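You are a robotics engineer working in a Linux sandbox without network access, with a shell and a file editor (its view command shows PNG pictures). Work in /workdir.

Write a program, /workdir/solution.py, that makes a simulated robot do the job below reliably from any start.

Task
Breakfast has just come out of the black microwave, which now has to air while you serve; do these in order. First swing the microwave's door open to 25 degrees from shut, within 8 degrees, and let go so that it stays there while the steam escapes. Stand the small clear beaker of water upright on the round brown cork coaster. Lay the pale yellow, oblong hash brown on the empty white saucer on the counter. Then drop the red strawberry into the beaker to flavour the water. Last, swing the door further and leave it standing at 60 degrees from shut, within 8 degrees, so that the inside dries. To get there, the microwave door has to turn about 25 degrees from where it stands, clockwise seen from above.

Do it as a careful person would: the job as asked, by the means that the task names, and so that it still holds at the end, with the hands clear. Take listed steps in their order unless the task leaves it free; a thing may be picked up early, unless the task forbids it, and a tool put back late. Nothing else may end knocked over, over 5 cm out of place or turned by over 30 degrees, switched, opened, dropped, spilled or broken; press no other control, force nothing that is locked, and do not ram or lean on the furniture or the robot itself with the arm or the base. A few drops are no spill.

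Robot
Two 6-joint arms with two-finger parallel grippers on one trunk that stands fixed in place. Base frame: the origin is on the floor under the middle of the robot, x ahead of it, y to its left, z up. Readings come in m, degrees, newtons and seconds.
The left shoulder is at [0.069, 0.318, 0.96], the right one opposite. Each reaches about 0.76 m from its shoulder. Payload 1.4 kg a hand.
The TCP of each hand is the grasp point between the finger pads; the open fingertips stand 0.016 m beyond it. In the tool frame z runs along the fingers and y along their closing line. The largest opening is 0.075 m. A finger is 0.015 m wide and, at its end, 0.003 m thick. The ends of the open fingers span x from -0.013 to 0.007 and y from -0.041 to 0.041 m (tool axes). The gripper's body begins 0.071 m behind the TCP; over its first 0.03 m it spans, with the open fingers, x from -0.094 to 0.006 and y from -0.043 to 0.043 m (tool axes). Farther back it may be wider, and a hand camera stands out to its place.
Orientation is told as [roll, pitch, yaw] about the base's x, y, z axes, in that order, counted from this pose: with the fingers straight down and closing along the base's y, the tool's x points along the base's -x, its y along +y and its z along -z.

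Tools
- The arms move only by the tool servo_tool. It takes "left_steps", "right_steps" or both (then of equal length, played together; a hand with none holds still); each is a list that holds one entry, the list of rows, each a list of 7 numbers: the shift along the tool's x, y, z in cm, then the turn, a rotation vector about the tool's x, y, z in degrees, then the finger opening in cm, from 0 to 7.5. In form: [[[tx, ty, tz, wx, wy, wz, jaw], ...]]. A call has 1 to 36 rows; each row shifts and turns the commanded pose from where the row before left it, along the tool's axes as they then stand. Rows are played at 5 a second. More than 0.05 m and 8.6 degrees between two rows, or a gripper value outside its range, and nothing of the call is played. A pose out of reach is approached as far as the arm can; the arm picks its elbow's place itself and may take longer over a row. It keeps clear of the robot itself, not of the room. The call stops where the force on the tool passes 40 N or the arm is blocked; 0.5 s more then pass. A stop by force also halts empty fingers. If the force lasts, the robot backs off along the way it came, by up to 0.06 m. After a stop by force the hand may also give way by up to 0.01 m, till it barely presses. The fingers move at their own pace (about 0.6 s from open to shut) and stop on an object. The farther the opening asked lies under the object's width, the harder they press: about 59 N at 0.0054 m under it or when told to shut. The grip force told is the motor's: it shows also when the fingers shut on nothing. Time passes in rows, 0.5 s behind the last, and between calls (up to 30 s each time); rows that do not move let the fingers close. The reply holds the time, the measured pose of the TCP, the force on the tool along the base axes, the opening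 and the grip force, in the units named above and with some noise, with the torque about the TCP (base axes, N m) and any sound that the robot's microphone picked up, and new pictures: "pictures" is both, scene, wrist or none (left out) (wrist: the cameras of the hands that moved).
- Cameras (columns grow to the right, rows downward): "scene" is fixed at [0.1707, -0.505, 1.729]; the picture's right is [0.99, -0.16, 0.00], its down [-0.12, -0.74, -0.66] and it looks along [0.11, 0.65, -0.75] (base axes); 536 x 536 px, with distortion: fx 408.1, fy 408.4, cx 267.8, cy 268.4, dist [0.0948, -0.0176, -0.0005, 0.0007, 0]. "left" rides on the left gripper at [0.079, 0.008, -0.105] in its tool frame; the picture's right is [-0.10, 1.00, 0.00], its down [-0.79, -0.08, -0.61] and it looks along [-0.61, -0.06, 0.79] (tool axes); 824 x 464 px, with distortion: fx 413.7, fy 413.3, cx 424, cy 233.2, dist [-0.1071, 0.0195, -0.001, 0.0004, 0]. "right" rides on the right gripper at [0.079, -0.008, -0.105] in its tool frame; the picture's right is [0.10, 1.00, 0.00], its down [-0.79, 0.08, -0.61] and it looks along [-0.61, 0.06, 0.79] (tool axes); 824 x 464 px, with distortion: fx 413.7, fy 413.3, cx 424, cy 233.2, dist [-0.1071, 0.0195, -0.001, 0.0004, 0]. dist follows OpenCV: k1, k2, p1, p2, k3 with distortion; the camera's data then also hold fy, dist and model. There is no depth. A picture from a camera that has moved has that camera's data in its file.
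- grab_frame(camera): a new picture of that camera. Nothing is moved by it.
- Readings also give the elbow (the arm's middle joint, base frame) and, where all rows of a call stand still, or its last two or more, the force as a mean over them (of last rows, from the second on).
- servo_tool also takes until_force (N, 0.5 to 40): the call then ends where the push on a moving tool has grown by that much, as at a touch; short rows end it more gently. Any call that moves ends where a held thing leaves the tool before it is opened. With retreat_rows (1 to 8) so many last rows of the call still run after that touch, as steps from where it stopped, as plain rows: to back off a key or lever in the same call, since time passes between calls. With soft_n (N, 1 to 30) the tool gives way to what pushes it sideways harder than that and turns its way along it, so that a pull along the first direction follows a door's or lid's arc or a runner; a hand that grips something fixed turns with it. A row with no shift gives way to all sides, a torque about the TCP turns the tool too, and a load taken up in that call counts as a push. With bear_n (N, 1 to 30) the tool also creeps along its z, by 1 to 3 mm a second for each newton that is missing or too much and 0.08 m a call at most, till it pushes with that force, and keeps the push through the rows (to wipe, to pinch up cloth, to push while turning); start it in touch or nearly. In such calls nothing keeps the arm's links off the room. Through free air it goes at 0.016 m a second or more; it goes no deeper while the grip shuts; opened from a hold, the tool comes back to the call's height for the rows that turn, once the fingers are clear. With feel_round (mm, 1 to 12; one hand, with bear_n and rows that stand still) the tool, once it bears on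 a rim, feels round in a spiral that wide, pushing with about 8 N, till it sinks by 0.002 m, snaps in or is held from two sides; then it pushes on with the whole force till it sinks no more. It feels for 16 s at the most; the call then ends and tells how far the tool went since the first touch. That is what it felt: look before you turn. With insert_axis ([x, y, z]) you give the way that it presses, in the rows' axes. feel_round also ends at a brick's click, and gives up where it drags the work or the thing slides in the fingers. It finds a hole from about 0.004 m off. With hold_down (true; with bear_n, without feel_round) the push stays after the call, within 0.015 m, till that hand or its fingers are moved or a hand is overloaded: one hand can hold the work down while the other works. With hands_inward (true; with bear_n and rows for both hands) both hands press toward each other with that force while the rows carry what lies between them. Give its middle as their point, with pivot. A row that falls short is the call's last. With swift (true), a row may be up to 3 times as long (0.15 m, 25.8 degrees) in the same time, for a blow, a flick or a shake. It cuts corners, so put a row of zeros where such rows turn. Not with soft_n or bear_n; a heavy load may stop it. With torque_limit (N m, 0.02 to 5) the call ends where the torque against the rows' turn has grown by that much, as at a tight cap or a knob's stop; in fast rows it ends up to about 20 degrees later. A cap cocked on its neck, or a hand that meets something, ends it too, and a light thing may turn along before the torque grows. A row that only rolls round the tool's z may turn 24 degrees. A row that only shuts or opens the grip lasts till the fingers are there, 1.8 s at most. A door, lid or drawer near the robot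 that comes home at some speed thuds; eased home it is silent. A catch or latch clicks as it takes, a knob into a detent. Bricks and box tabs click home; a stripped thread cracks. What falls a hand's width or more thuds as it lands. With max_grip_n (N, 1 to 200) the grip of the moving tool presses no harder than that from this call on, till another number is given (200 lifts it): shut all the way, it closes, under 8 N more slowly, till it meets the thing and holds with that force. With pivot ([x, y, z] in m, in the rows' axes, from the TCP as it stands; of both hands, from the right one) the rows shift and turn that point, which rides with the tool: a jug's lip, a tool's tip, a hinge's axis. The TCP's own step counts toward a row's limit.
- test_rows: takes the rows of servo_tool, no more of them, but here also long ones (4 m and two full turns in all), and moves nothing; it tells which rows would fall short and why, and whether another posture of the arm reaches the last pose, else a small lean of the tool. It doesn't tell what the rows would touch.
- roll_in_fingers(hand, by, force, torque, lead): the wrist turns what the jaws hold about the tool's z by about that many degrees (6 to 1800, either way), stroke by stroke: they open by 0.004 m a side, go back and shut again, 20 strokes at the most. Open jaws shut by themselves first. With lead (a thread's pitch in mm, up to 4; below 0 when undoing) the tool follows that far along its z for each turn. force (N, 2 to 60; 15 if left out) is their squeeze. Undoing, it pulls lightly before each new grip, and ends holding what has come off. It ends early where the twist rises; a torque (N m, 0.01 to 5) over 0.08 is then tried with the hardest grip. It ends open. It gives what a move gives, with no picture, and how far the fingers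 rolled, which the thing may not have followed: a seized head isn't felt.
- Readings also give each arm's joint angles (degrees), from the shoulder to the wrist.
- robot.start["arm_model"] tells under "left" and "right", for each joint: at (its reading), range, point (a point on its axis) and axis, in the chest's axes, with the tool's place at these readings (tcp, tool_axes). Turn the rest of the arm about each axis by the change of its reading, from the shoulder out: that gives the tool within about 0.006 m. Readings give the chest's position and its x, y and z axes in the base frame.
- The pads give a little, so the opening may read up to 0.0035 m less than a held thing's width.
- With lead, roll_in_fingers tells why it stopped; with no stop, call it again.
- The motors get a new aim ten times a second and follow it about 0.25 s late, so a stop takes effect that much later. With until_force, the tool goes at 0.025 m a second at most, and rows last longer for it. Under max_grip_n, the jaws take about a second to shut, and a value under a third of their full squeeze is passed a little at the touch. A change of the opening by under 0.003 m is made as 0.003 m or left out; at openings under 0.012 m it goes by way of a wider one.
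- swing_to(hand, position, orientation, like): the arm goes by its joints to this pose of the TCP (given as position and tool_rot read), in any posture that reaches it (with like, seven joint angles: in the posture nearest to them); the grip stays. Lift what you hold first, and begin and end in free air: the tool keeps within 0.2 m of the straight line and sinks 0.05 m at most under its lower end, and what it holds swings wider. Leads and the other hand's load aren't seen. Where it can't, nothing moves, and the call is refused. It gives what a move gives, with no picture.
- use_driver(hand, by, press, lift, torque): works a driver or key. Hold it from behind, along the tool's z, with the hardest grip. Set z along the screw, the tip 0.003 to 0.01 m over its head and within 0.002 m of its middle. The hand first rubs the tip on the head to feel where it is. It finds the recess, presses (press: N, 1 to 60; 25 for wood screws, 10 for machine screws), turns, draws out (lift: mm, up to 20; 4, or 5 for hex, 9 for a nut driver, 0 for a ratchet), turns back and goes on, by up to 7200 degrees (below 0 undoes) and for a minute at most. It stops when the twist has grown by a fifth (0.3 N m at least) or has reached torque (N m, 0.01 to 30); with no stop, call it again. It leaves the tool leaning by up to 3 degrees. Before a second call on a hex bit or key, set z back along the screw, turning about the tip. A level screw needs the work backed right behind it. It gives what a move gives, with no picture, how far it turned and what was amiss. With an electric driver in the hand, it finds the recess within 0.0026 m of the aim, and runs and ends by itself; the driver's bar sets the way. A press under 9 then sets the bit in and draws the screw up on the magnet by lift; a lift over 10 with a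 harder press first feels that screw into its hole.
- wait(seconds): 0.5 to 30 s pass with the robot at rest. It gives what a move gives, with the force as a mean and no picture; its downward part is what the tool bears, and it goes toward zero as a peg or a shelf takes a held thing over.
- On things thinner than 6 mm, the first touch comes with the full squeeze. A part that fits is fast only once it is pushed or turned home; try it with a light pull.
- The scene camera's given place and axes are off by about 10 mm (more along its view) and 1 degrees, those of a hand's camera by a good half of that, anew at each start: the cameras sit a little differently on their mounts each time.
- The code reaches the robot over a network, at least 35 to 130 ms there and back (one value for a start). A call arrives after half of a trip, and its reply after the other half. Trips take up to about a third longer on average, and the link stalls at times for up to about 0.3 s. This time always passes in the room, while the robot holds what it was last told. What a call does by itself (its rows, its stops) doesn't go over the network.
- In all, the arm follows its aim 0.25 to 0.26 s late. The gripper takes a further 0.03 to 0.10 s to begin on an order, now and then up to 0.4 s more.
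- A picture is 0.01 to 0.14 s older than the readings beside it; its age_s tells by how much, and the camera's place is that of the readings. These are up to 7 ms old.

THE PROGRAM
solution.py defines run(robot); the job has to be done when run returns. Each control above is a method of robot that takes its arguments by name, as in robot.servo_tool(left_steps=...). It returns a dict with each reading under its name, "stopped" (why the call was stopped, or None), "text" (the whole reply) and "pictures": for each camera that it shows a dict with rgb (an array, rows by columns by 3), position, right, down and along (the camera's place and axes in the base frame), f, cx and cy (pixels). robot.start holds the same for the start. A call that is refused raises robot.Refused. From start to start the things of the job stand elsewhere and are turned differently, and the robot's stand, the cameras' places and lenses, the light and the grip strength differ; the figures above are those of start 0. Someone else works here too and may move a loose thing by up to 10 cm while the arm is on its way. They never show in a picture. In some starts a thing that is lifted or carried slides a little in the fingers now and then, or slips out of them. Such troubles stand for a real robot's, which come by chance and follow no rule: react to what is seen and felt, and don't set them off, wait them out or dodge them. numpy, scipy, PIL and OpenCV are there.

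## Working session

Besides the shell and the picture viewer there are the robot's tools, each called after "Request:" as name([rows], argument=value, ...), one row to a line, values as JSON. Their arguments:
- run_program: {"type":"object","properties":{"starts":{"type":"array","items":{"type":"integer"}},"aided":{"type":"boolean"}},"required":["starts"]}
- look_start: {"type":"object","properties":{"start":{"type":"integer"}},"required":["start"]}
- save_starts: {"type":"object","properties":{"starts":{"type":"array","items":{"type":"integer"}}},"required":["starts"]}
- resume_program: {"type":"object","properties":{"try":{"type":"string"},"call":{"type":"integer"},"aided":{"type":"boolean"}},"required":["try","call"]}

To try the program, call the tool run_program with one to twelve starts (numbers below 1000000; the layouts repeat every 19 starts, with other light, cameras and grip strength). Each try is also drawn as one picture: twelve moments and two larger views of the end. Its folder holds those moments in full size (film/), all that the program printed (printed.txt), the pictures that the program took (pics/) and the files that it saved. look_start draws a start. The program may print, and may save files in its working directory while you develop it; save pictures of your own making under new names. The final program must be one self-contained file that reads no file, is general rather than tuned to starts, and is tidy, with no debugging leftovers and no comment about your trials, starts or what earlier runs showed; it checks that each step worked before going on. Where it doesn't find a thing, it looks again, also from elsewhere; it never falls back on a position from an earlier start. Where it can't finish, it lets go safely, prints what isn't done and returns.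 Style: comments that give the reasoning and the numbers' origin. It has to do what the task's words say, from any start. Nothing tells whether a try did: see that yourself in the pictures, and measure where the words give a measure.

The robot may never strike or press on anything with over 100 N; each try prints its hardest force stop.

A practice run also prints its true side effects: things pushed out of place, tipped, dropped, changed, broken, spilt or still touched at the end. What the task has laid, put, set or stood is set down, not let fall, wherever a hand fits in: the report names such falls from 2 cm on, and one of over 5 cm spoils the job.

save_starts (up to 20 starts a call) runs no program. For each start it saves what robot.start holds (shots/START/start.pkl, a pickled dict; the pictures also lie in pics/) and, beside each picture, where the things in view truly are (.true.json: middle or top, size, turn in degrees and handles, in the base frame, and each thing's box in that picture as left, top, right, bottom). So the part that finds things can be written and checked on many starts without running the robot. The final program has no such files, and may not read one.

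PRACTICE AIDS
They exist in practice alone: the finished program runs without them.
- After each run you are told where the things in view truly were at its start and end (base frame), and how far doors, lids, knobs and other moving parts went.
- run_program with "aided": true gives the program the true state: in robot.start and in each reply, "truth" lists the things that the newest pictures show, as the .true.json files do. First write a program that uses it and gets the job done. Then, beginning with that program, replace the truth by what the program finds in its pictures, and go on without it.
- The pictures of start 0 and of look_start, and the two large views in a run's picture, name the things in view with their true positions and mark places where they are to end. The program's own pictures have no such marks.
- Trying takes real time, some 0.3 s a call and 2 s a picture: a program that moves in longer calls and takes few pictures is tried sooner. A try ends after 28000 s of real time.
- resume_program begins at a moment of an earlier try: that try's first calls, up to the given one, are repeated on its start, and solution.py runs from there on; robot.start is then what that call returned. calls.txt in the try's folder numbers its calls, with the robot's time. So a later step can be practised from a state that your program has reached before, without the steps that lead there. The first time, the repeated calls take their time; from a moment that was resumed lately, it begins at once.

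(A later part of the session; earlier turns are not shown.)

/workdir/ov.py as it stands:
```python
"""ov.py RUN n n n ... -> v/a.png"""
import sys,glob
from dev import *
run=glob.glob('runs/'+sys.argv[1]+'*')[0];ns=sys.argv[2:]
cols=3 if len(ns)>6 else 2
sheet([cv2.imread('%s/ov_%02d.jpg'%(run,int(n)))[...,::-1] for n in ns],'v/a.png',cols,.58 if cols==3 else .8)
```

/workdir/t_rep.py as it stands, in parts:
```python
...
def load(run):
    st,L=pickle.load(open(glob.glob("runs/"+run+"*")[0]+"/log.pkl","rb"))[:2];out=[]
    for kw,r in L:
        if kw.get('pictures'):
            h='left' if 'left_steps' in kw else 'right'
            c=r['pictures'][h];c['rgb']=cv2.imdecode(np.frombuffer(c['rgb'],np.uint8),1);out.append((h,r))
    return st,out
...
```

View /workdir/v/a.png

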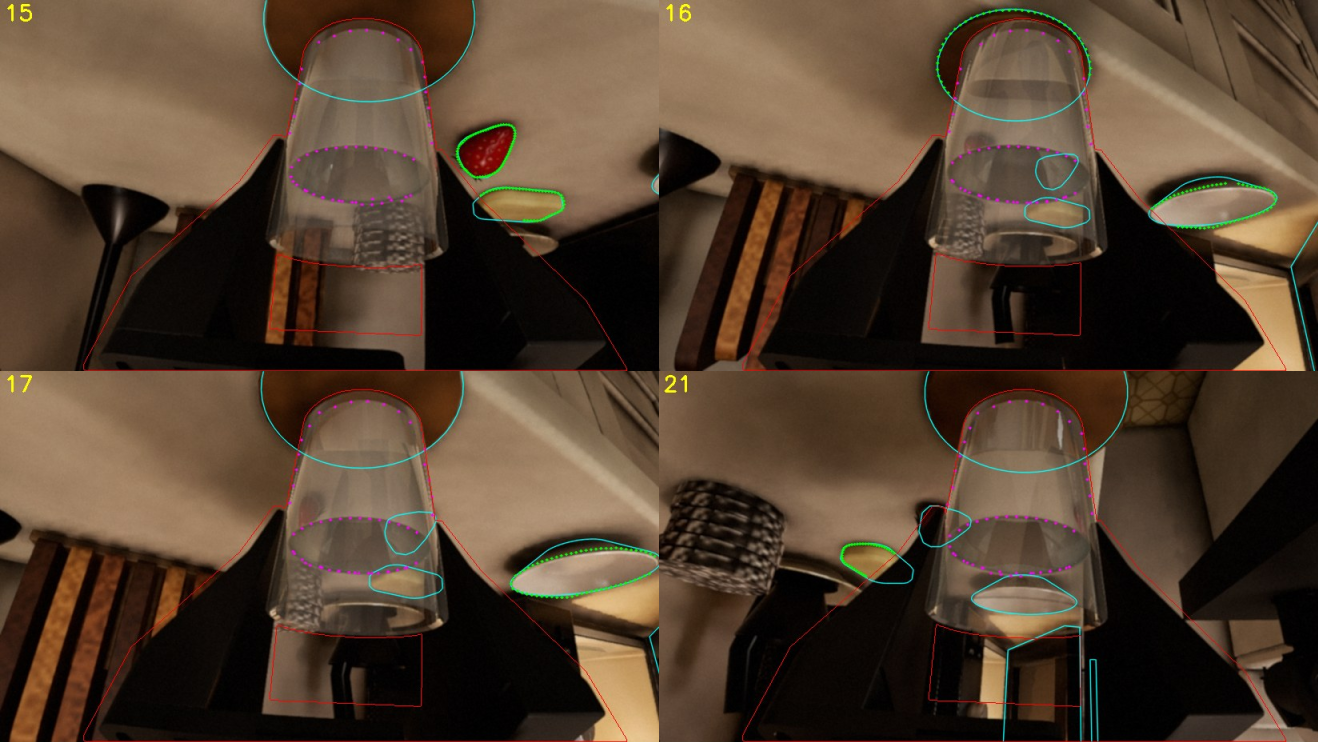

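```bash
cd /workdir; cat src/e_hand.py; cat src/z_dev.py
```

```text
# ------------------------------------------------------------------------------- motion

WIDE_OPEN = 0.075
# Step lengths for one row (0.2 s); a row turns 1 degree for each 4 mm of these.
TRAVEL, CARRY, CREEP = 0.028, 0.014, 0.008
TURN_LENGTH = 0.004
LONGEST_ROW = 0.034  # 8.5 degrees, just within the servo's limit
# Room kept on the way, where the arm trails its command and cuts corners.
TRAVEL_CLEARANCE = 0.022
# The joints' friction shows as up to about 15 N, so only more than that is a touch.
TOUCH_FORCE = 22.0
# Friction stops each joint about this many degrees short of its aim, whichever way it goes.
JOINT_DRAG = np.array([0.22, 0.42, 0.36, 0.38, 0.34, 0.32])


def way_length(start, end):
    return np.maximum(norm(end[0] - start[0]),
                      TURN_LENGTH * np.degrees(norm(turn_between(start[1], end[1]))))


class Hand:
    """One arm. Its methods take true poses and turn them into readings with the map."""

    def __init__(self, robot, name, room):
        self.robot, self.name, self.room, self.world = robot, name, room, room.world
        self.side = 1 if name == "left" else -1
        self.other = None
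        self.note(robot.start)
        self.start_afresh()
        self.jaw = self.gap
        self.mount = None  # the camera's position and axes in the tool
        self.load = None  # the held shape, and its position and axes in the tool
        self.random = np.random.default_rng(0)

    def start_afresh(self):
        """At the start and after a stop, the servo's aim is taken to be where the tool is."""
        self.wanted = self.read  # what the tool should read after the rows so far
        self.aim = self.read  # where these rows have put the servo's aim, to get it there
        self.drift = np.zeros(6)  # the way (-1 to 1) that each joint has last been going
        self.sag = np.zeros(6)  # degrees by which the aim has to lead, apart from friction

    def note(self, reply):
        angles = reply[self.name + "_tool_rot"]
        self.read = (np.array(reply[self.name + "_position"], float),
                     Rotation.from_euler("xyz", angles, degrees=True).as_matrix() @ FINGERS_DOWN)
        self.gap = float(np.clip(reply[self.name + "_finger_gap"], 0, WIDE_OPEN))

    @property
    def pose(self):
        return self.world.true_pose(self.side, *self.read)

    def load_spheres(self):
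        return load_spheres(*self.load) if self.load else np.zeros((0, 4))

    def spheres(self):
        position, axes = self.pose
        return arm_spheres(self.side, position[None], axes[None], self.gap, self.load_spheres())

    def joints(self, position, axes):
        return joints_for(self.side, *self.world.read_pose(self.side, position, axes))

    # ------------------------------------------------------------------------- the servo

    def send(self, rows, **options):
        """Plays rows of shifts (cm) and turns with the present opening."""
        rows = [[*map(float, row), 100 * float(self.jaw)] for row in rows]
        try:
            reply = self.robot.servo_tool(**{self.name + "_steps": [rows]}, **options)
        except self.robot.Refused as refusal:
            self.start_afresh()
            raise Trouble(f"the {self.name} arm refused a move: {refusal}")
        self.note(reply)
        self.other.note(reply)
        if reply["stopped"]:
            self.start_afresh()
        return reply

    def play(self, positions, axes, **options):
        """Goes through these read poses, one a row; raises Trouble if the robot stops."""
        before = joints_for(self.side, self.wanted[0][None], self.wanted[1][None])
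        joints = joints_for(self.side, positions, axes)
        self.wanted = positions[-1], axes[-1]
        for row, change in enumerate(np.diff(joints, axis=0, prepend=before)):
            self.drift = np.clip(self.drift + change / JOINT_DRAG, -1, 1)
            joints[row] += JOINT_DRAG * self.drift + self.sag
        chain, rows = Chain(self.side, joints), []
        for aim in zip(chain.tcp, chain.axes):
            parts = int(way_length(self.aim, aim) / LONGEST_ROW) + 1
            for position, turned in zip(*straight(self.aim, aim, np.arange(1, parts + 1) / parts)):
                back = self.aim[1].T
                rows.append([*(100 * back @ (position - self.aim[0])),
                             *np.degrees(back @ turn_between(self.aim[1], turned))])
                self.aim = position, turned
        for first in range(0, len(rows), 36):
            stopped = self.send(rows[first:first + 36], **options)["stopped"]
            if stopped:
                raise Trouble(f"the {self.name} arm was stopped: {stopped}")

    def move(self, *waypoints, step=CREEP, **options):
        """Goes straight from each waypoint to the next, easing in and out over two rows."""
        start = self.world.true_pose(self.side, *self.wanted)
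        legs = []
        for goal in waypoints:
            count = int(np.ceil(way_length(start, goal) / step)) + 2
            speeds = np.minimum(np.minimum(np.arange(1, count + 1), np.arange(count, 0, -1)), 3)
            legs.append(straight(start, goal, np.cumsum(speeds) / speeds.sum()))
            start = goal
        self.play(*self.world.read_pose(self.side, *joined(legs)), **options)

    def settle(self, within=0.0015):
        """Leads the soft joints on till the tool reads what it should; for free air only."""
        for _ in range(4):
            if way_length(self.read, self.wanted) < within * 1.5 and norm(self.read[0] - self.wanted[0]) < within:
                return
            wanted, read = joints_for(self.side, *map(np.array, zip(self.wanted, self.read)))
            missing = wanted - read
            self.drift = np.clip(self.drift + 1.5 * missing / JOINT_DRAG, -1, 1)
            # No load here bends a joint by 1.5 degrees: more than that would mean a touch.
            self.sag = np.clip(self.sag + 0.6 * missing, -1.5, 1.5)
            self.play(self.wanted[0][None], self.wanted[1][None])

    def set_jaw(self, opening, **options):
        """Opens or shuts the fingers, and waits till they are at rest."""
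        self.jaw = opening
        for _ in range(4):
            before = self.gap
            self.send(np.zeros((2, 6)), **options)
            if abs(self.gap - before) < 0.0006 or abs(self.gap - opening) < 0.0015:
                return

    def photograph(self):
        """The read pose, the picture and the opening; the still row lets the hand come to rest."""
        picture = self.send(np.zeros((1, 6)), pictures="wrist")["pictures"][self.name]
        return self.read, picture, self.gap

    def find_mount(self, shots):
        """Corrects the camera's given place on the hand by where it sees the fingertips."""
        (position, axes), picture, gap = shots[0]
        given = (axes.T @ (picture["position"] - position),
                 axes.T @ np.stack([picture[key] for key in ("right", "down", "along")], axis=-1))
        self.mount = given
        found = [View(picture, gap).fingertips(given) for _, picture, gap in shots]
        found = [pixels for pixels in found if pixels is not None]
        if not found:
            return False
        tips = (FINGERTIP + [0, gap / 2, 0]) * [[1, -1, 1], [1, 1, 1]]
        view = View(picture, gap)

        def mount(change):  # in units of the mount's stated error, 5 mm and 0.6 degrees
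            return given[0] + 0.005 * change[3:], turn(0.01 * change[:3]) @ given[1]

        def misfit(change):
            off = view.project(tips, mount(change)) - np.median(found, axis=0)
            return np.concatenate([off.ravel() / 0.5, change])

        self.mount = mount(least_squares(misfit, np.zeros(6)).x)
        return True

    # ---------------------------------------------------------------------------- paths

    def strain(self, position, axes, **surroundings):
        """A cost for each pose, infinite if it is out of reach or in something."""
        room = joint_room(self.joints(position, axes))
        cost = np.full(len(position), np.inf)
        reached = room > 0
        if np.ndim(surroundings.get("door_angles")):
            surroundings["door_angles"] = surroundings["door_angles"][reached]
        if reached.any():
            clearance = self.room.clearance(self, position[reached], axes[reached], **surroundings)
            cost[reached] = (2 * ramp(room[reached], 14, 0) ** 2
                             + 10 * ((0.03 - np.minimum(clearance, 0.03)) / 0.03) ** 3
                             + np.where(clearance < -0.003, np.inf, 0))
        return cost

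    def squeeze(self, waypoints):
        """By how much (m) the way falls short of the room wanted: at worst, and summed up."""
        legs = [straight(start, end, np.linspace(0, 1, 2 + int(way_length(start, end) / 0.008)))
                for start, end in zip(waypoints, waypoints[1:])]
        position, axes = joined(legs)
        joints = self.joints(position, axes)
        room = joint_room(joints)
        # A degree beyond a joint's limit, or of a sudden swing of a joint, counts as 0.01 m.
        overreach = 0.01 * (np.maximum(min(room[0], 0) - 0.3 - room, 0)
                            + np.maximum(abs(np.gradient(joints, axis=0)).max(axis=1) - 12, 0))
        clearance = self.room.clearance(self, position, axes)
        # Close to an end, the way need not be much freer than that end itself.
        gone = np.append(0, np.cumsum(way_length((position[:-1], axes[:-1]), (position[1:], axes[1:]))))
        wanted = np.minimum(clearance[0] + 0.1 * gone, clearance[-1] + 0.1 * (gone[-1] - gone))
        wanted = np.minimum(wanted - 0.003, TRAVEL_CLEARANCE)
        short = np.maximum(wanted - clearance, 0) + overreach
        # Half of the room wanted is the least that will do.
        return (short - np.maximum(wanted, 0.004) / 2).max(), short.sum()

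    def route(self, goal):
        """The waypoints of a free way to the goal, the simplest first; None if there is none."""
        start = self.pose
        options = [[]]
        for rise in (0, 0.015, 0.03, 0.05, 0.08, 0.12):
            top = max(start[0][2], goal[0][2]) + rise
            up, over = raised(start, top - start[0][2]), raised(goal, top - goal[0][2])
            options += [[up], [over], [up, over]]
        if not self.load:
            options += [[backed_off(start, back), backed_off(goal, on)]
                        for back in (0, 0.05, 0.1) for on in (0, 0.05, 0.1)]
        tried = []
        for vias in options:
            tried.append((*self.squeeze([start, *vias, goal]), vias))
            if tried[-1][1] == 0:
                return [via for via in vias if min(way_length(via, start), way_length(via, goal)) > 0.001] + [goal]
        # Otherwise three waypoints are moved about at random, and what frees the way is kept.
        # Water may only be turned about the vertical.
        tipping = 0 if self.load and self.load[0] is BEAKER else 0.6
        lowest = min(start[0][2], goal[0][2])
        vias = list(zip(*straight(start, goal, [0.2, 0.5, 0.8])))
        best = (*self.squeeze([start, *vias, goal]), vias)
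        for _ in range(700):
            size = self.random.choice([0.005, 0.015, 0.04])
            shift = self.random.normal(0, size, 3)
            turned = turn(self.random.normal(0, size * 6, 3) * [tipping, tipping, 1])
            chosen = self.random.random(3) < 0.5
            vias = [(np.maximum(via[0] + shift, [-1, -1, lowest]), turned @ via[1]) if moved else via
                    for via, moved in zip(best[2], chosen)]
            best = min(best, (*self.squeeze([start, *vias, goal]), vias), key=lambda way: way[1])
            if best[1] == 0:
                break
        worst, _, vias = min(tried + [best], key=lambda way: way[0])
        return vias + [goal] if worst <= 0 else None

    def rise(self, height):
        """Goes up to this height over the counter, and back if need be, as far as is free."""
        start = self.pose
        missing = self.world.level + height - start[0][2]
        if missing < 0.005:
            return
        back = -start[0] * [1, 1, 0] / norm(start[0][:2])
        for share in (1, 0.6, 0.3):
            for slope in (0, 0.5, 1):
                goal = start[0] + share * missing * (UP + slope * back), start[1]
                if self.squeeze([start, goal])[0] <= 0:
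                    return self.move(goal, step=CARRY)

    def travel(self, goals):
        """Goes to the first of the goals to which there is a way, and returns its index."""
        for index, goal in enumerate(goals):
            waypoints = self.route(goal)
            if waypoints:
                self.move(*waypoints, step=CARRY if self.load else TRAVEL)
                return index
        raise Trouble(f"there is no free way for the {self.name} arm")
# ------------------------------------------------------------ development logging (not final)
import pickle, time, traceback
np.set_printoptions(precision=4, suppress=True, linewidth=200)
_LOG = []; _SNAP = []; _F = None; _T = {}; _N = [0]; _JOB = []
_NAME = {'cork coaster': COASTER, 'side saucer': SAUCER, 'hash brown': HASH_BROWN, 'strawberry': STRAWBERRY, 'water beaker': BEAKER}
def _log(*a):
    print(*a, file=_F, flush=True)
class _Proxy:
    def __init__(s, r): s.r = r; s.start = r.start; s.Refused = r.Refused; s.n = 0; s.note(r.start)
    def note(s, r):
        for t in r.get('truth') or []: _T[t['name']] = t
    def servo_tool(s, **kw):
        h = 'left' if 'left_steps' in kw else 'right'; rows = np.array(kw[h + '_steps'][0])
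        r = s.r.servo_tool(**kw); s.n += 1; s.note(r); _LOG.append((kw, r))
        extra = [l for l in r['text'].split('\n') if not l.startswith(('left', 'right', 'time', 'chest', 'truth'))]
        hand = [x for x in _JOB[0].hands if x.name == h][0]
        p = np.array(r[h + '_position'])
        _log(' #%d t%.1f %s n%d jaw%.1f' % (s.n, r['time'], h[0], len(rows), rows[-1, 6]), p, 'err', ((p - hand.wanted[0]) * 1000).round(1), '%.1f' % np.degrees(norm(turn_between(hand.wanted[1], Rotation.from_euler('xyz', r[h + '_tool_rot'], degrees=True).as_matrix() @ FINGERS_DOWN))), 'F', r[h + '_force'], 'gap', r[h + '_finger_gap'], r[h + '_grip_force'],
             {k: v for k, v in kw.items() if 'steps' not in k and k != 'pictures'} or '', r['stopped'] or '', ' / '.join(extra)[:200])
        return r
def _draw(view, m, held):
    im = np.array(view.picture['rgb']).copy()
    for sh in [t.shape for t in m.standing()] + ([HANDLE, DOOR] if m.oven.known else []):
        P = m.points(sh)
        if view.depth(P).min() > .02: cv2.polylines(im, [(cv2.convexHull(view.project(P).astype(np.float32)) * 16).astype(np.int32)], True, (0, 255, 255), 1, cv2.LINE_AA, 4)
    for s in view.sightings + held:
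        for e in getattr(s, 'edges', []): cv2.circle(im, tuple(int(x) for x in e * 16), 20, (255, 0, 255) if s in held else (0, 255, 0), -1, cv2.LINE_AA, 4)
    cv2.drawContours(im, cv2.findContours((view.free < .5).astype('uint8'), cv2.RETR_LIST, cv2.CHAIN_APPROX_SIMPLE)[0], -1, (255, 0, 0), 1)
    cv2.putText(im, str(_N[0]), (5, 25), 0, .9, (255, 255, 0), 2)
    cv2.imwrite('ov_%02d.jpg' % _N[0], im[..., ::-1], [1, 88])
_look = Job.look
def _look2(self, hand, shot=None):
    m = self.world; shot = shot or hand.photograph()
    _SNAP.append(dict(state=m.state.copy(), cov=m.covariance.copy(), things={t.name: {k: v for k, v in vars(t).items() if k != 'shape'} for t in [*m.things.values(), m.oven]}, looked=dict(m.looked_from), colour=dict(m.counter_colour),
                      side=hand.side, mount=hand.mount, load=hand.load and (hand.load[0].name, *hand.load[1:]), shot=shot, truth=dict(_T)))
    view = _look(self, hand, shot); _N[0] += 1
    held = [view.held] if hasattr(view, 'held') else []
    _draw(view, m, held)
    err = {sh: ((m.place(sh)[:2] - _T[n]['centre'][:2] - (about_z(_T[n]['yaw'])[:2, 0] * .0046 if sh is STRAWBERRY else 0)) * 1000).round().astype(int).tolist() for n, sh in _NAME.items() if n in _T}
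    _log('LOOK', _N[0], hand.name[0], 'lev %.4f door %.1f' % (m.level, m.door_angle), ' '.join('%s v%.1f s%.2f f%.1f x%.0f%s|' % (s.shape.name[:4], s.visible, s.support, s.filled, s.surprise, err.get(s.shape, '')) for s in view.sightings),
         'LOST ' + str([t.name for t in m.things.values() if not t.known]) if not all(t.known for t in m.things.values()) else '',
         'HELD %s %s rot %s %s' % (hand.load[0].name, (hand.load[1] * 1000).round(1), np.degrees(turn_between(np.eye(3), hand.pose[1] @ hand.load[2])).round(), 'v%.1f s%.2f true %s' % (held[0].visible, held[0].support, [((np.array(_T[n]['centre']) - hand.pose[0] - hand.pose[1] @ (hand.load[1] + hand.load[2] @ (sh.points.min(0) + sh.points.max(0)) / 2)) * 1000).round() for n, sh in _NAME.items() if sh is hand.load[0] and n in _T])) if hand.load else '')
    return view
Job.look = _look2
def _wrap(cls, name, show=lambda a: ''):
    f = getattr(cls, name)
    def g(self, *a, **k):
        _log('>>', name, show(a))
        try: return f(self, *a, **k)
        except Trouble as t: _log('!!', name, t); raise
    setattr(cls, name, g)
for _n in ('pull_door', 'set_down', 'let_go', 'inspect', 'see_door', 'look_around', 'put_aside', 'recover', 'confirm'): _wrap(Job, _n)
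_wrap(Job, 'pick_up', lambda a: a[0].name)
_ib = Map.in_beaker
def _ib2(self, view):
    r = _ib(self, view); _log('RED %.3f' % view.redness); return r
Map.in_beaker = _ib2
_sj = Hand.set_jaw
def _sj2(self, o, **k):
    if o == 0 or self.jaw == 0:
        p, R = self.pose; y = R[:, 1]
        _log('JAW', o, self.name, 'true', p, 'h%.0f t%.0f lean%.0f' % (np.degrees(np.arctan2(-y[0], y[1])), np.degrees(np.arccos(-R[2, 2])), np.degrees(np.arcsin(y[2]))), 'z-level %.4f' % (p[2] - self.world.level))
    return _sj(self, o, **k)
Hand.set_jaw = _sj2
_init = Job.__init__
def _init2(self, robot):
    _init(self, robot); _JOB[:] = [self]
Job.__init__ = _init2
_run = run
def run(robot):
    global _F
    _F = open('log.txt', 'w'); _LOG.clear(); _SNAP.clear(); _N[0] = 0; _T.clear(); t0 = time.time()
    try: _run(_Proxy(robot))
    except Exception:
        _log(traceback.format_exc()); print('CRASH', traceback.format_exc()[-300:])
    finally:
        for kw, r in [(None, robot.start)] + _LOG:
            for c in (r.get('pictures') or {}).values():
                if not isinstance(c['rgb'], bytes): c['rgb'] = cv2.imencode('.png', np.array(c['rgb']))[1].tobytes()
        pickle.dump((robot.start, _LOG, _SNAP), open('log.pkl', 'wb')); _log('END %.0fs' % (time.time() - t0)); _F.close()
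```

```bash
cd /workdir; python ov.py 008_start9 22 23 28 29
```

```text
(no output)
```

View /workdir/v/a.png

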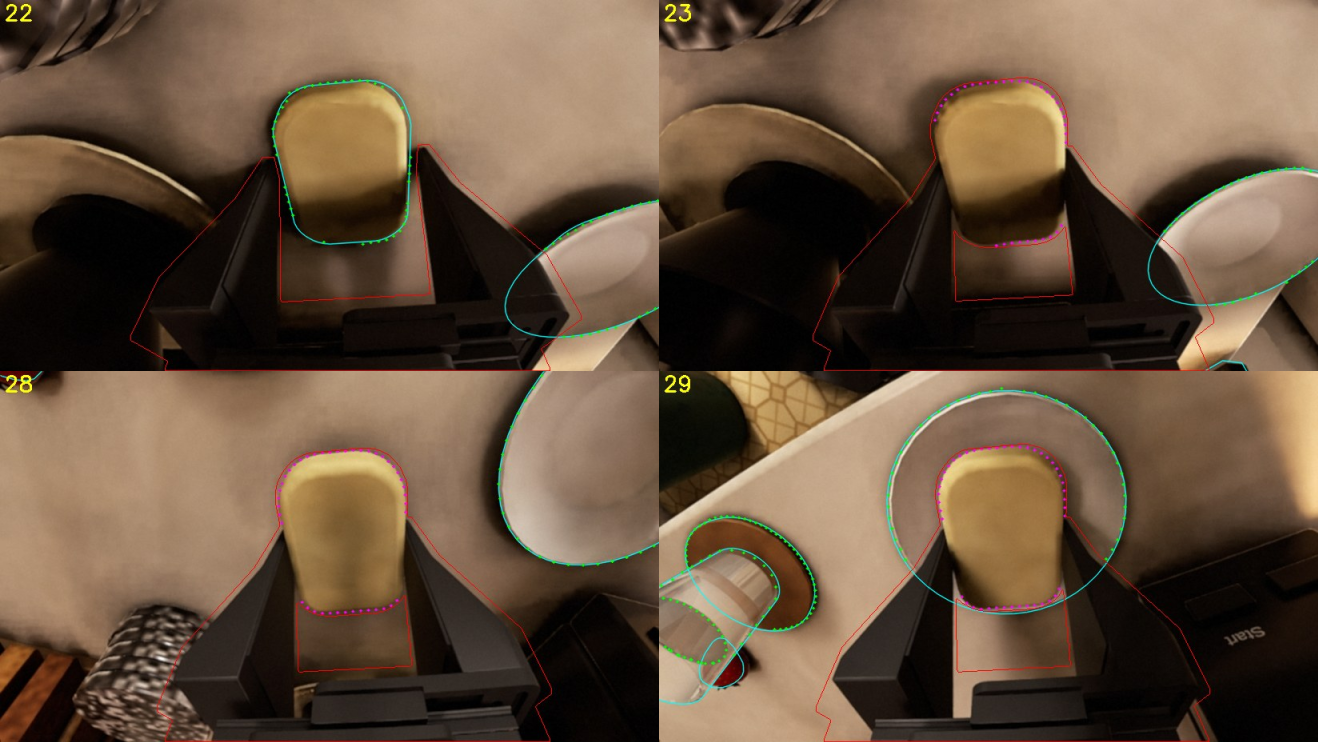

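```bash
cd /workdir; python - <<'E'
import json,glob,collections
S=collections.defaultdict(set)
for f in sorted(glob.glob('shots/*/pics/*scene.true.json')):
    d=json.load(open(f))
    d=d if isinstance(d,list) else d.get('things',d)
    for t in d:
        if isinstance(t,dict) and 'size' in t: S[t['name']].add(tuple(t['size']))
for k,v in S.items(): print(k,len(v),sorted(v)[:3])
E
cat ed.py; cat src/d_room.py
```

```text
water beaker 1 [(0.06, 0.057, 0.08)]
cork coaster 1 [(0.094, 0.094, 0.006)]
hash brown 1 [(0.08, 0.054, 0.016)]
side saucer 1 [(0.124, 0.118, 0.025)]
strawberry 1 [(0.039, 0.034, 0.029)]
funnel 1 [(0.11, 0.11, 0.24)]
toothpick canister 1 [(0.074, 0.074, 0.15)]
serving board 5 [(0.02, 0.18, 0.199), (0.02, 0.18, 0.203), (0.02, 0.18, 0.213)]
jute shopping bag 1 [(0.3, 0.12, 0.474)]
board rack 1 [(0.21, 0.14, 0.13)]
stone coaster 1 [(0.086, 0.086, 0.011)]
saucer 1 [(0.17, 0.162, 0.026)]
coffee dripper 1 [(0.127, 0.11, 0.173)]
class Ed:
    def __init__(s,f): s.p='/workdir/src/'+f;s.s=open(s.p).read()
    def __call__(s,a,b):
        assert s.s.count(a)==1,(s.s.count(a),a)
        s.s=s.s.replace(a,b);open(s.p,'w').write(s.s);return s
    def between(s,a,b,new):
        i=s.s.index(a);j=s.s.index(b,i) if b else len(s.s);s.s=s.s[:i]+new+s.s[j:];open(s.p,'w').write(s.s);return s
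# ---------------------------------------------------------------------------- obstacles

class Clutter:
    """The unknown things on the counter: a block from which each picture carves what it
    shows to be empty, namely the whole line of sight to every pixel of bare counter."""
    STEP = 0.005
    CORNER = np.array([0.33, -0.40, 0.0])  # z counts from the counter
    SIZE = (90, 146, 56)  # up to x = 0.78, to the microwave's side, and 0.28 high

    def __init__(self, world):
        self.world = world
        self.heights = np.full(self.SIZE[:2], self.SIZE[2])  # in steps
        self.field = None

    def carve(self, view):
        world = self.world
        light, red, blue = view.channels
        shade = np.clip(light, -0.9, 0.15)
        bare = (light > -1.1) & (abs(red + 0.13 * shade) < 0.09) & (abs(blue - 0.17 * shade) < 0.09)
        # The erosion removes speckles, and leaves room for the error of the camera's place.
        bare = cv2.erode(bare.astype(np.uint8), np.ones((5, 5))) * view.free
        # The line of sight to a known thing is empty as far as that thing.
        empty_to = np.where(bare, 9.0, 0.0).astype(np.float32)
        cells = np.argwhere(np.arange(self.SIZE[2]) < self.heights[..., None])
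        points = self.CORNER + (cells + 0.5) * self.STEP + world.level * UP
        empty = np.zeros(len(cells), bool)
        for thing in world.standing():
            corners = world.points(thing.shape)
            if thing.fresh and view.depth(corners).min() > 0.03:
                empty_to = np.maximum(empty_to, view.cover(corners) * view.free
                                      * np.float32(np.median(view.depth(corners))))
            foot = cv2.convexHull(corners[:, :2].astype(np.float32))
            low = np.flatnonzero((cells[:, 2] == 0) & (norm((points - corners.mean(axis=0))[:, :2]) < 0.08))
            empty[low] |= np.array([cv2.pointPolygonTest(foot, tuple(point), True) > -0.006
                                    for point in points[low, :2]], bool)
        column, row = np.round(view.project(points)).astype(int).T
        depth = view.depth(points)
        inside = (column >= 0) & (column < view.size[0]) & (row >= 0) & (row < view.size[1]) & (depth > 0.03)
        empty[inside] |= depth[inside] < empty_to[row[inside], column[inside]]
        # Things stand on the counter, so a column ends at its lowest empty cell.
        np.minimum.at(self.heights, tuple(cells[empty, :2].T), cells[empty, 2])
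        self.field = None

    def distance(self, points):
        if self.field is None:
            heights = ndimage.grey_opening(self.heights, 3)  # no thing is thinner than 3 steps
            solid = np.arange(self.SIZE[2]) < heights[..., None]
            self.field = (ndimage.distance_transform_edt(~solid) - 0.5) * self.STEP
        cells = (points - self.CORNER - self.world.level * UP) / self.STEP - 0.5
        within = np.clip(cells, 0, np.array(self.SIZE) - 1)
        inner = ndimage.map_coordinates(self.field, np.moveaxis(within, -1, 0), order=1)
        return np.where(inner > 0, np.hypot(inner, norm(cells - within) * self.STEP),
                        inner + norm(cells - within) * self.STEP)


def box_distance(points, low, high):
    beyond = np.maximum(np.subtract(low, points), np.subtract(points, high))
    return norm(np.maximum(beyond, 0)) + np.minimum(beyond.max(axis=-1), 0)


def post_distance(points, foot, radius, height):
    """Distance to an upright cylinder."""
    offset = points - foot
    return box_distance(np.stack([norm(offset[..., :2]), offset[..., 2]], axis=-1),
                        [-1, 0], [radius, height])


# The kitchen in the microwave's axes (low and high corner), measured in the scene pictures.
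FURNITURE = (
    OVEN_BOX,
    ([-0.023, -0.462, 0.14], [0.0, -0.42, 0.184]),  # the microwave's dial
    ([0.05, -2.0, 0.37], [1.0, 1.0, 2.0]),  # wall cabinet
    ([-0.08, -2.0, 0.26], [1.0, -1.15, 2.0]),  # shelf in the right corner
    ([-0.14, 0.0, 0.0], [1.0, 1.0, 0.16]),  # what stands left of the microwave
    ([-2.0, 0.12, -1.0], [1.0, 1.0, 2.0]),  # left wall
    ([-2.0, -0.6, -1.0], [-0.60, 1.0, 0.36]),  # stove and kettle behind the left arm
)
COUNTER_BOX = ([-0.185, -2.0, -1.0], [1.0, 1.0, 0.0])
# The robot's own stand (base frame): the plate under the arms and the camera mast.
ROBOT_STAND = (([-0.3, -0.5, 0.0], [0.13, 0.5, 0.9]), ([-0.03, -0.03, 0.0], [0.03, 0.03, 2.0]))

# The hand as spheres (x, y, z, radius) in tool axes, from the given sizes and from pictures.
# A finger's sections: z, far edge x (the near edge is at 0.007) and thickness.
FINGER_SECTIONS = ((0.0145, -0.005, 0.003), (0.007, -0.011, 0.005), (-0.003, -0.020, 0.007),
                   (-0.018, -0.030, 0.011), (-0.033, -0.039, 0.017), (-0.048, -0.052, 0.022))
FINGER_SPHERES = np.array([[x, thick / 2, z, thick / 2] for z, far, thick in FINGER_SECTIONS
                           for x in (0.007 - thick / 2, far + thick / 2)]
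                          + [[-0.005, 0.012, -0.064, 0.012], [-0.08, 0.006, -0.062, 0.008]])
BODY_SPHERES = np.array([[x, y, -0.082, 0.022] for x in (-0.075, -0.044, -0.013) for y in (-0.024, 0.024)]
                        + [[-0.088, y, z, 0.01] for y in (-0.037, 0.037) for z in (-0.069, -0.095)]
                        + [[-0.044, 0, -0.125, 0.036], [-0.044, 0, -0.166, 0.036],  # wrist motors
                           [0.02, 0, -0.12, 0.022], [0.055, 0, -0.12, 0.022], [0.091, 0, -0.118, 0.029]])


def arm_spheres(side, position, axes, gap, load=np.zeros((0, 4))):
    """Centres (one row of them per pose) and radii of the load, the hand and the arm."""
    finger = FINGER_SPHERES + [0, gap / 2, 0, 0]
    tool = np.concatenate([load, finger, finger * [1, -1, 1, 1], BODY_SPHERES])
    chain = Chain(side, joints_for(side, position, axes))
    links = [(chain.wrist - 0.06 * chain.flap, 0.04), (chain.knuckle, 0.04)]
    links += [(chain.knuckle + share * (chain.bend - chain.knuckle), 0.036) for share in (0.2, 0.4, 0.6, 0.8)]
    links += [(chain.elbow + share * (chain.shoulder - chain.elbow), 0.045) for share in (0, 0.25, 0.5, 0.75, 1)]
    centres = np.concatenate([position[:, None] + tool[:, :3] @ np.swapaxes(axes, 1, 2),
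                              np.stack([centre for centre, _ in links], axis=1)], axis=1)
    return centres, np.concatenate([tool[:, 3], [radius for _, radius in links]])


def load_spheres(shape, position, axes):
    """A held thing at this pose in the tool, as small spheres on its surface."""
    points = shape.points[::max(len(shape.points) // 24, 1)] @ axes.T + position
    if shape is BEAKER:  # its points are two rings, so the wall between them is added
        points = np.concatenate([points, (points[:12] + points[12:]) / 2])
    return np.concatenate([points, np.full((len(points), 1), 0.001)], axis=1)


class Room:
    """Answers how far an arm is from everything that it must not touch."""
    # Before the microwave is found, it is taken to stand as near as the arms have room for.
    NEAREST_OVEN = (np.array([0.42, 0.80, COUNTER_HEIGHT]), np.eye(3))

    def __init__(self, world):
        self.world = world
        self.clutter = None

    def distance(self, points, without, door_angles):
        world = self.world
        hinge, axes = world.pose(OVEN) if world.oven.known else self.NEAREST_OVEN
        local = (points - hinge) @ axes
        parts = [box_distance(local, *box) for box in FURNITURE]
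        on_door = local @ about_z(-door_angles)
        parts.append(box_distance(on_door, *DOOR_BOX))
        if HANDLE not in without:
            parts.append(post_distance(on_door, HANDLE_AT + HANDLE_FOOT * UP, HANDLE_RADIUS,
                                       HANDLE_TOP - HANDLE_FOOT))
        for thing in world.standing():
            if thing.shape not in without:
                position, turned = world.pose(thing.shape)
                corners = thing.shape.points
                parts.append(box_distance((points - position) @ turned, corners.min(axis=0), corners.max(axis=0))
                             if thing.shape is HASH_BROWN
                             else post_distance(points, position, thing.shape.radius, thing.shape.height))
        # Before the survey, anything as tall as the beaker may stand anywhere on the counter.
        parts.append(self.clutter.distance(points) if self.clutter else
                     box_distance(local, COUNTER_BOX[0], [1.0, 1.0, BEAKER.height]))
        return np.min(parts, axis=0), box_distance(local, *COUNTER_BOX)

    def clearance(self, hand, position, axes, gap=None, load=None, without=(), door_angles=None):
        """The least distance for each tool pose.

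        The fingers and their load are meant to come close to the counter, so for them it
        counts as 0.015 farther away than it is, as long as they are above it.
        """
        load = hand.load_spheres() if load is None else load
        centres, radii = arm_spheres(hand.side, position, axes, hand.gap if gap is None else gap, load)
        door_angles = self.world.door_angle if door_angles is None else door_angles
        others, counter = self.distance(centres, without, door_angles)
        counter = counter - radii
        gripping = len(load) + 2 * len(FINGER_SPHERES)
        counter[:, :gripping] += 0.015 * (counter[:, :gripping] > -0.004)
        parts = [others - radii, counter]
        # The robot itself: its stand, the other arm, and the hand against its own upper arm.
        parts += [box_distance(centres[:, :-2], *box) - radii[:-2] for box in ROBOT_STAND]
        other_centres, other_radii = hand.other.spheres()
        thick = other_radii > 0.01
        parts += [norm(centres - centre) - radii - radius - 0.02
                  for centre, radius in zip(other_centres[0, thick], other_radii[thick])]
        parts += [norm(centres[:, :-11] - centres[:, link, None]) - radii[:-11] - radii[link]
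                  for link in (-1, -2, -3, -4)]
        return np.min([part.min(axis=1) for part in parts], axis=0)
```

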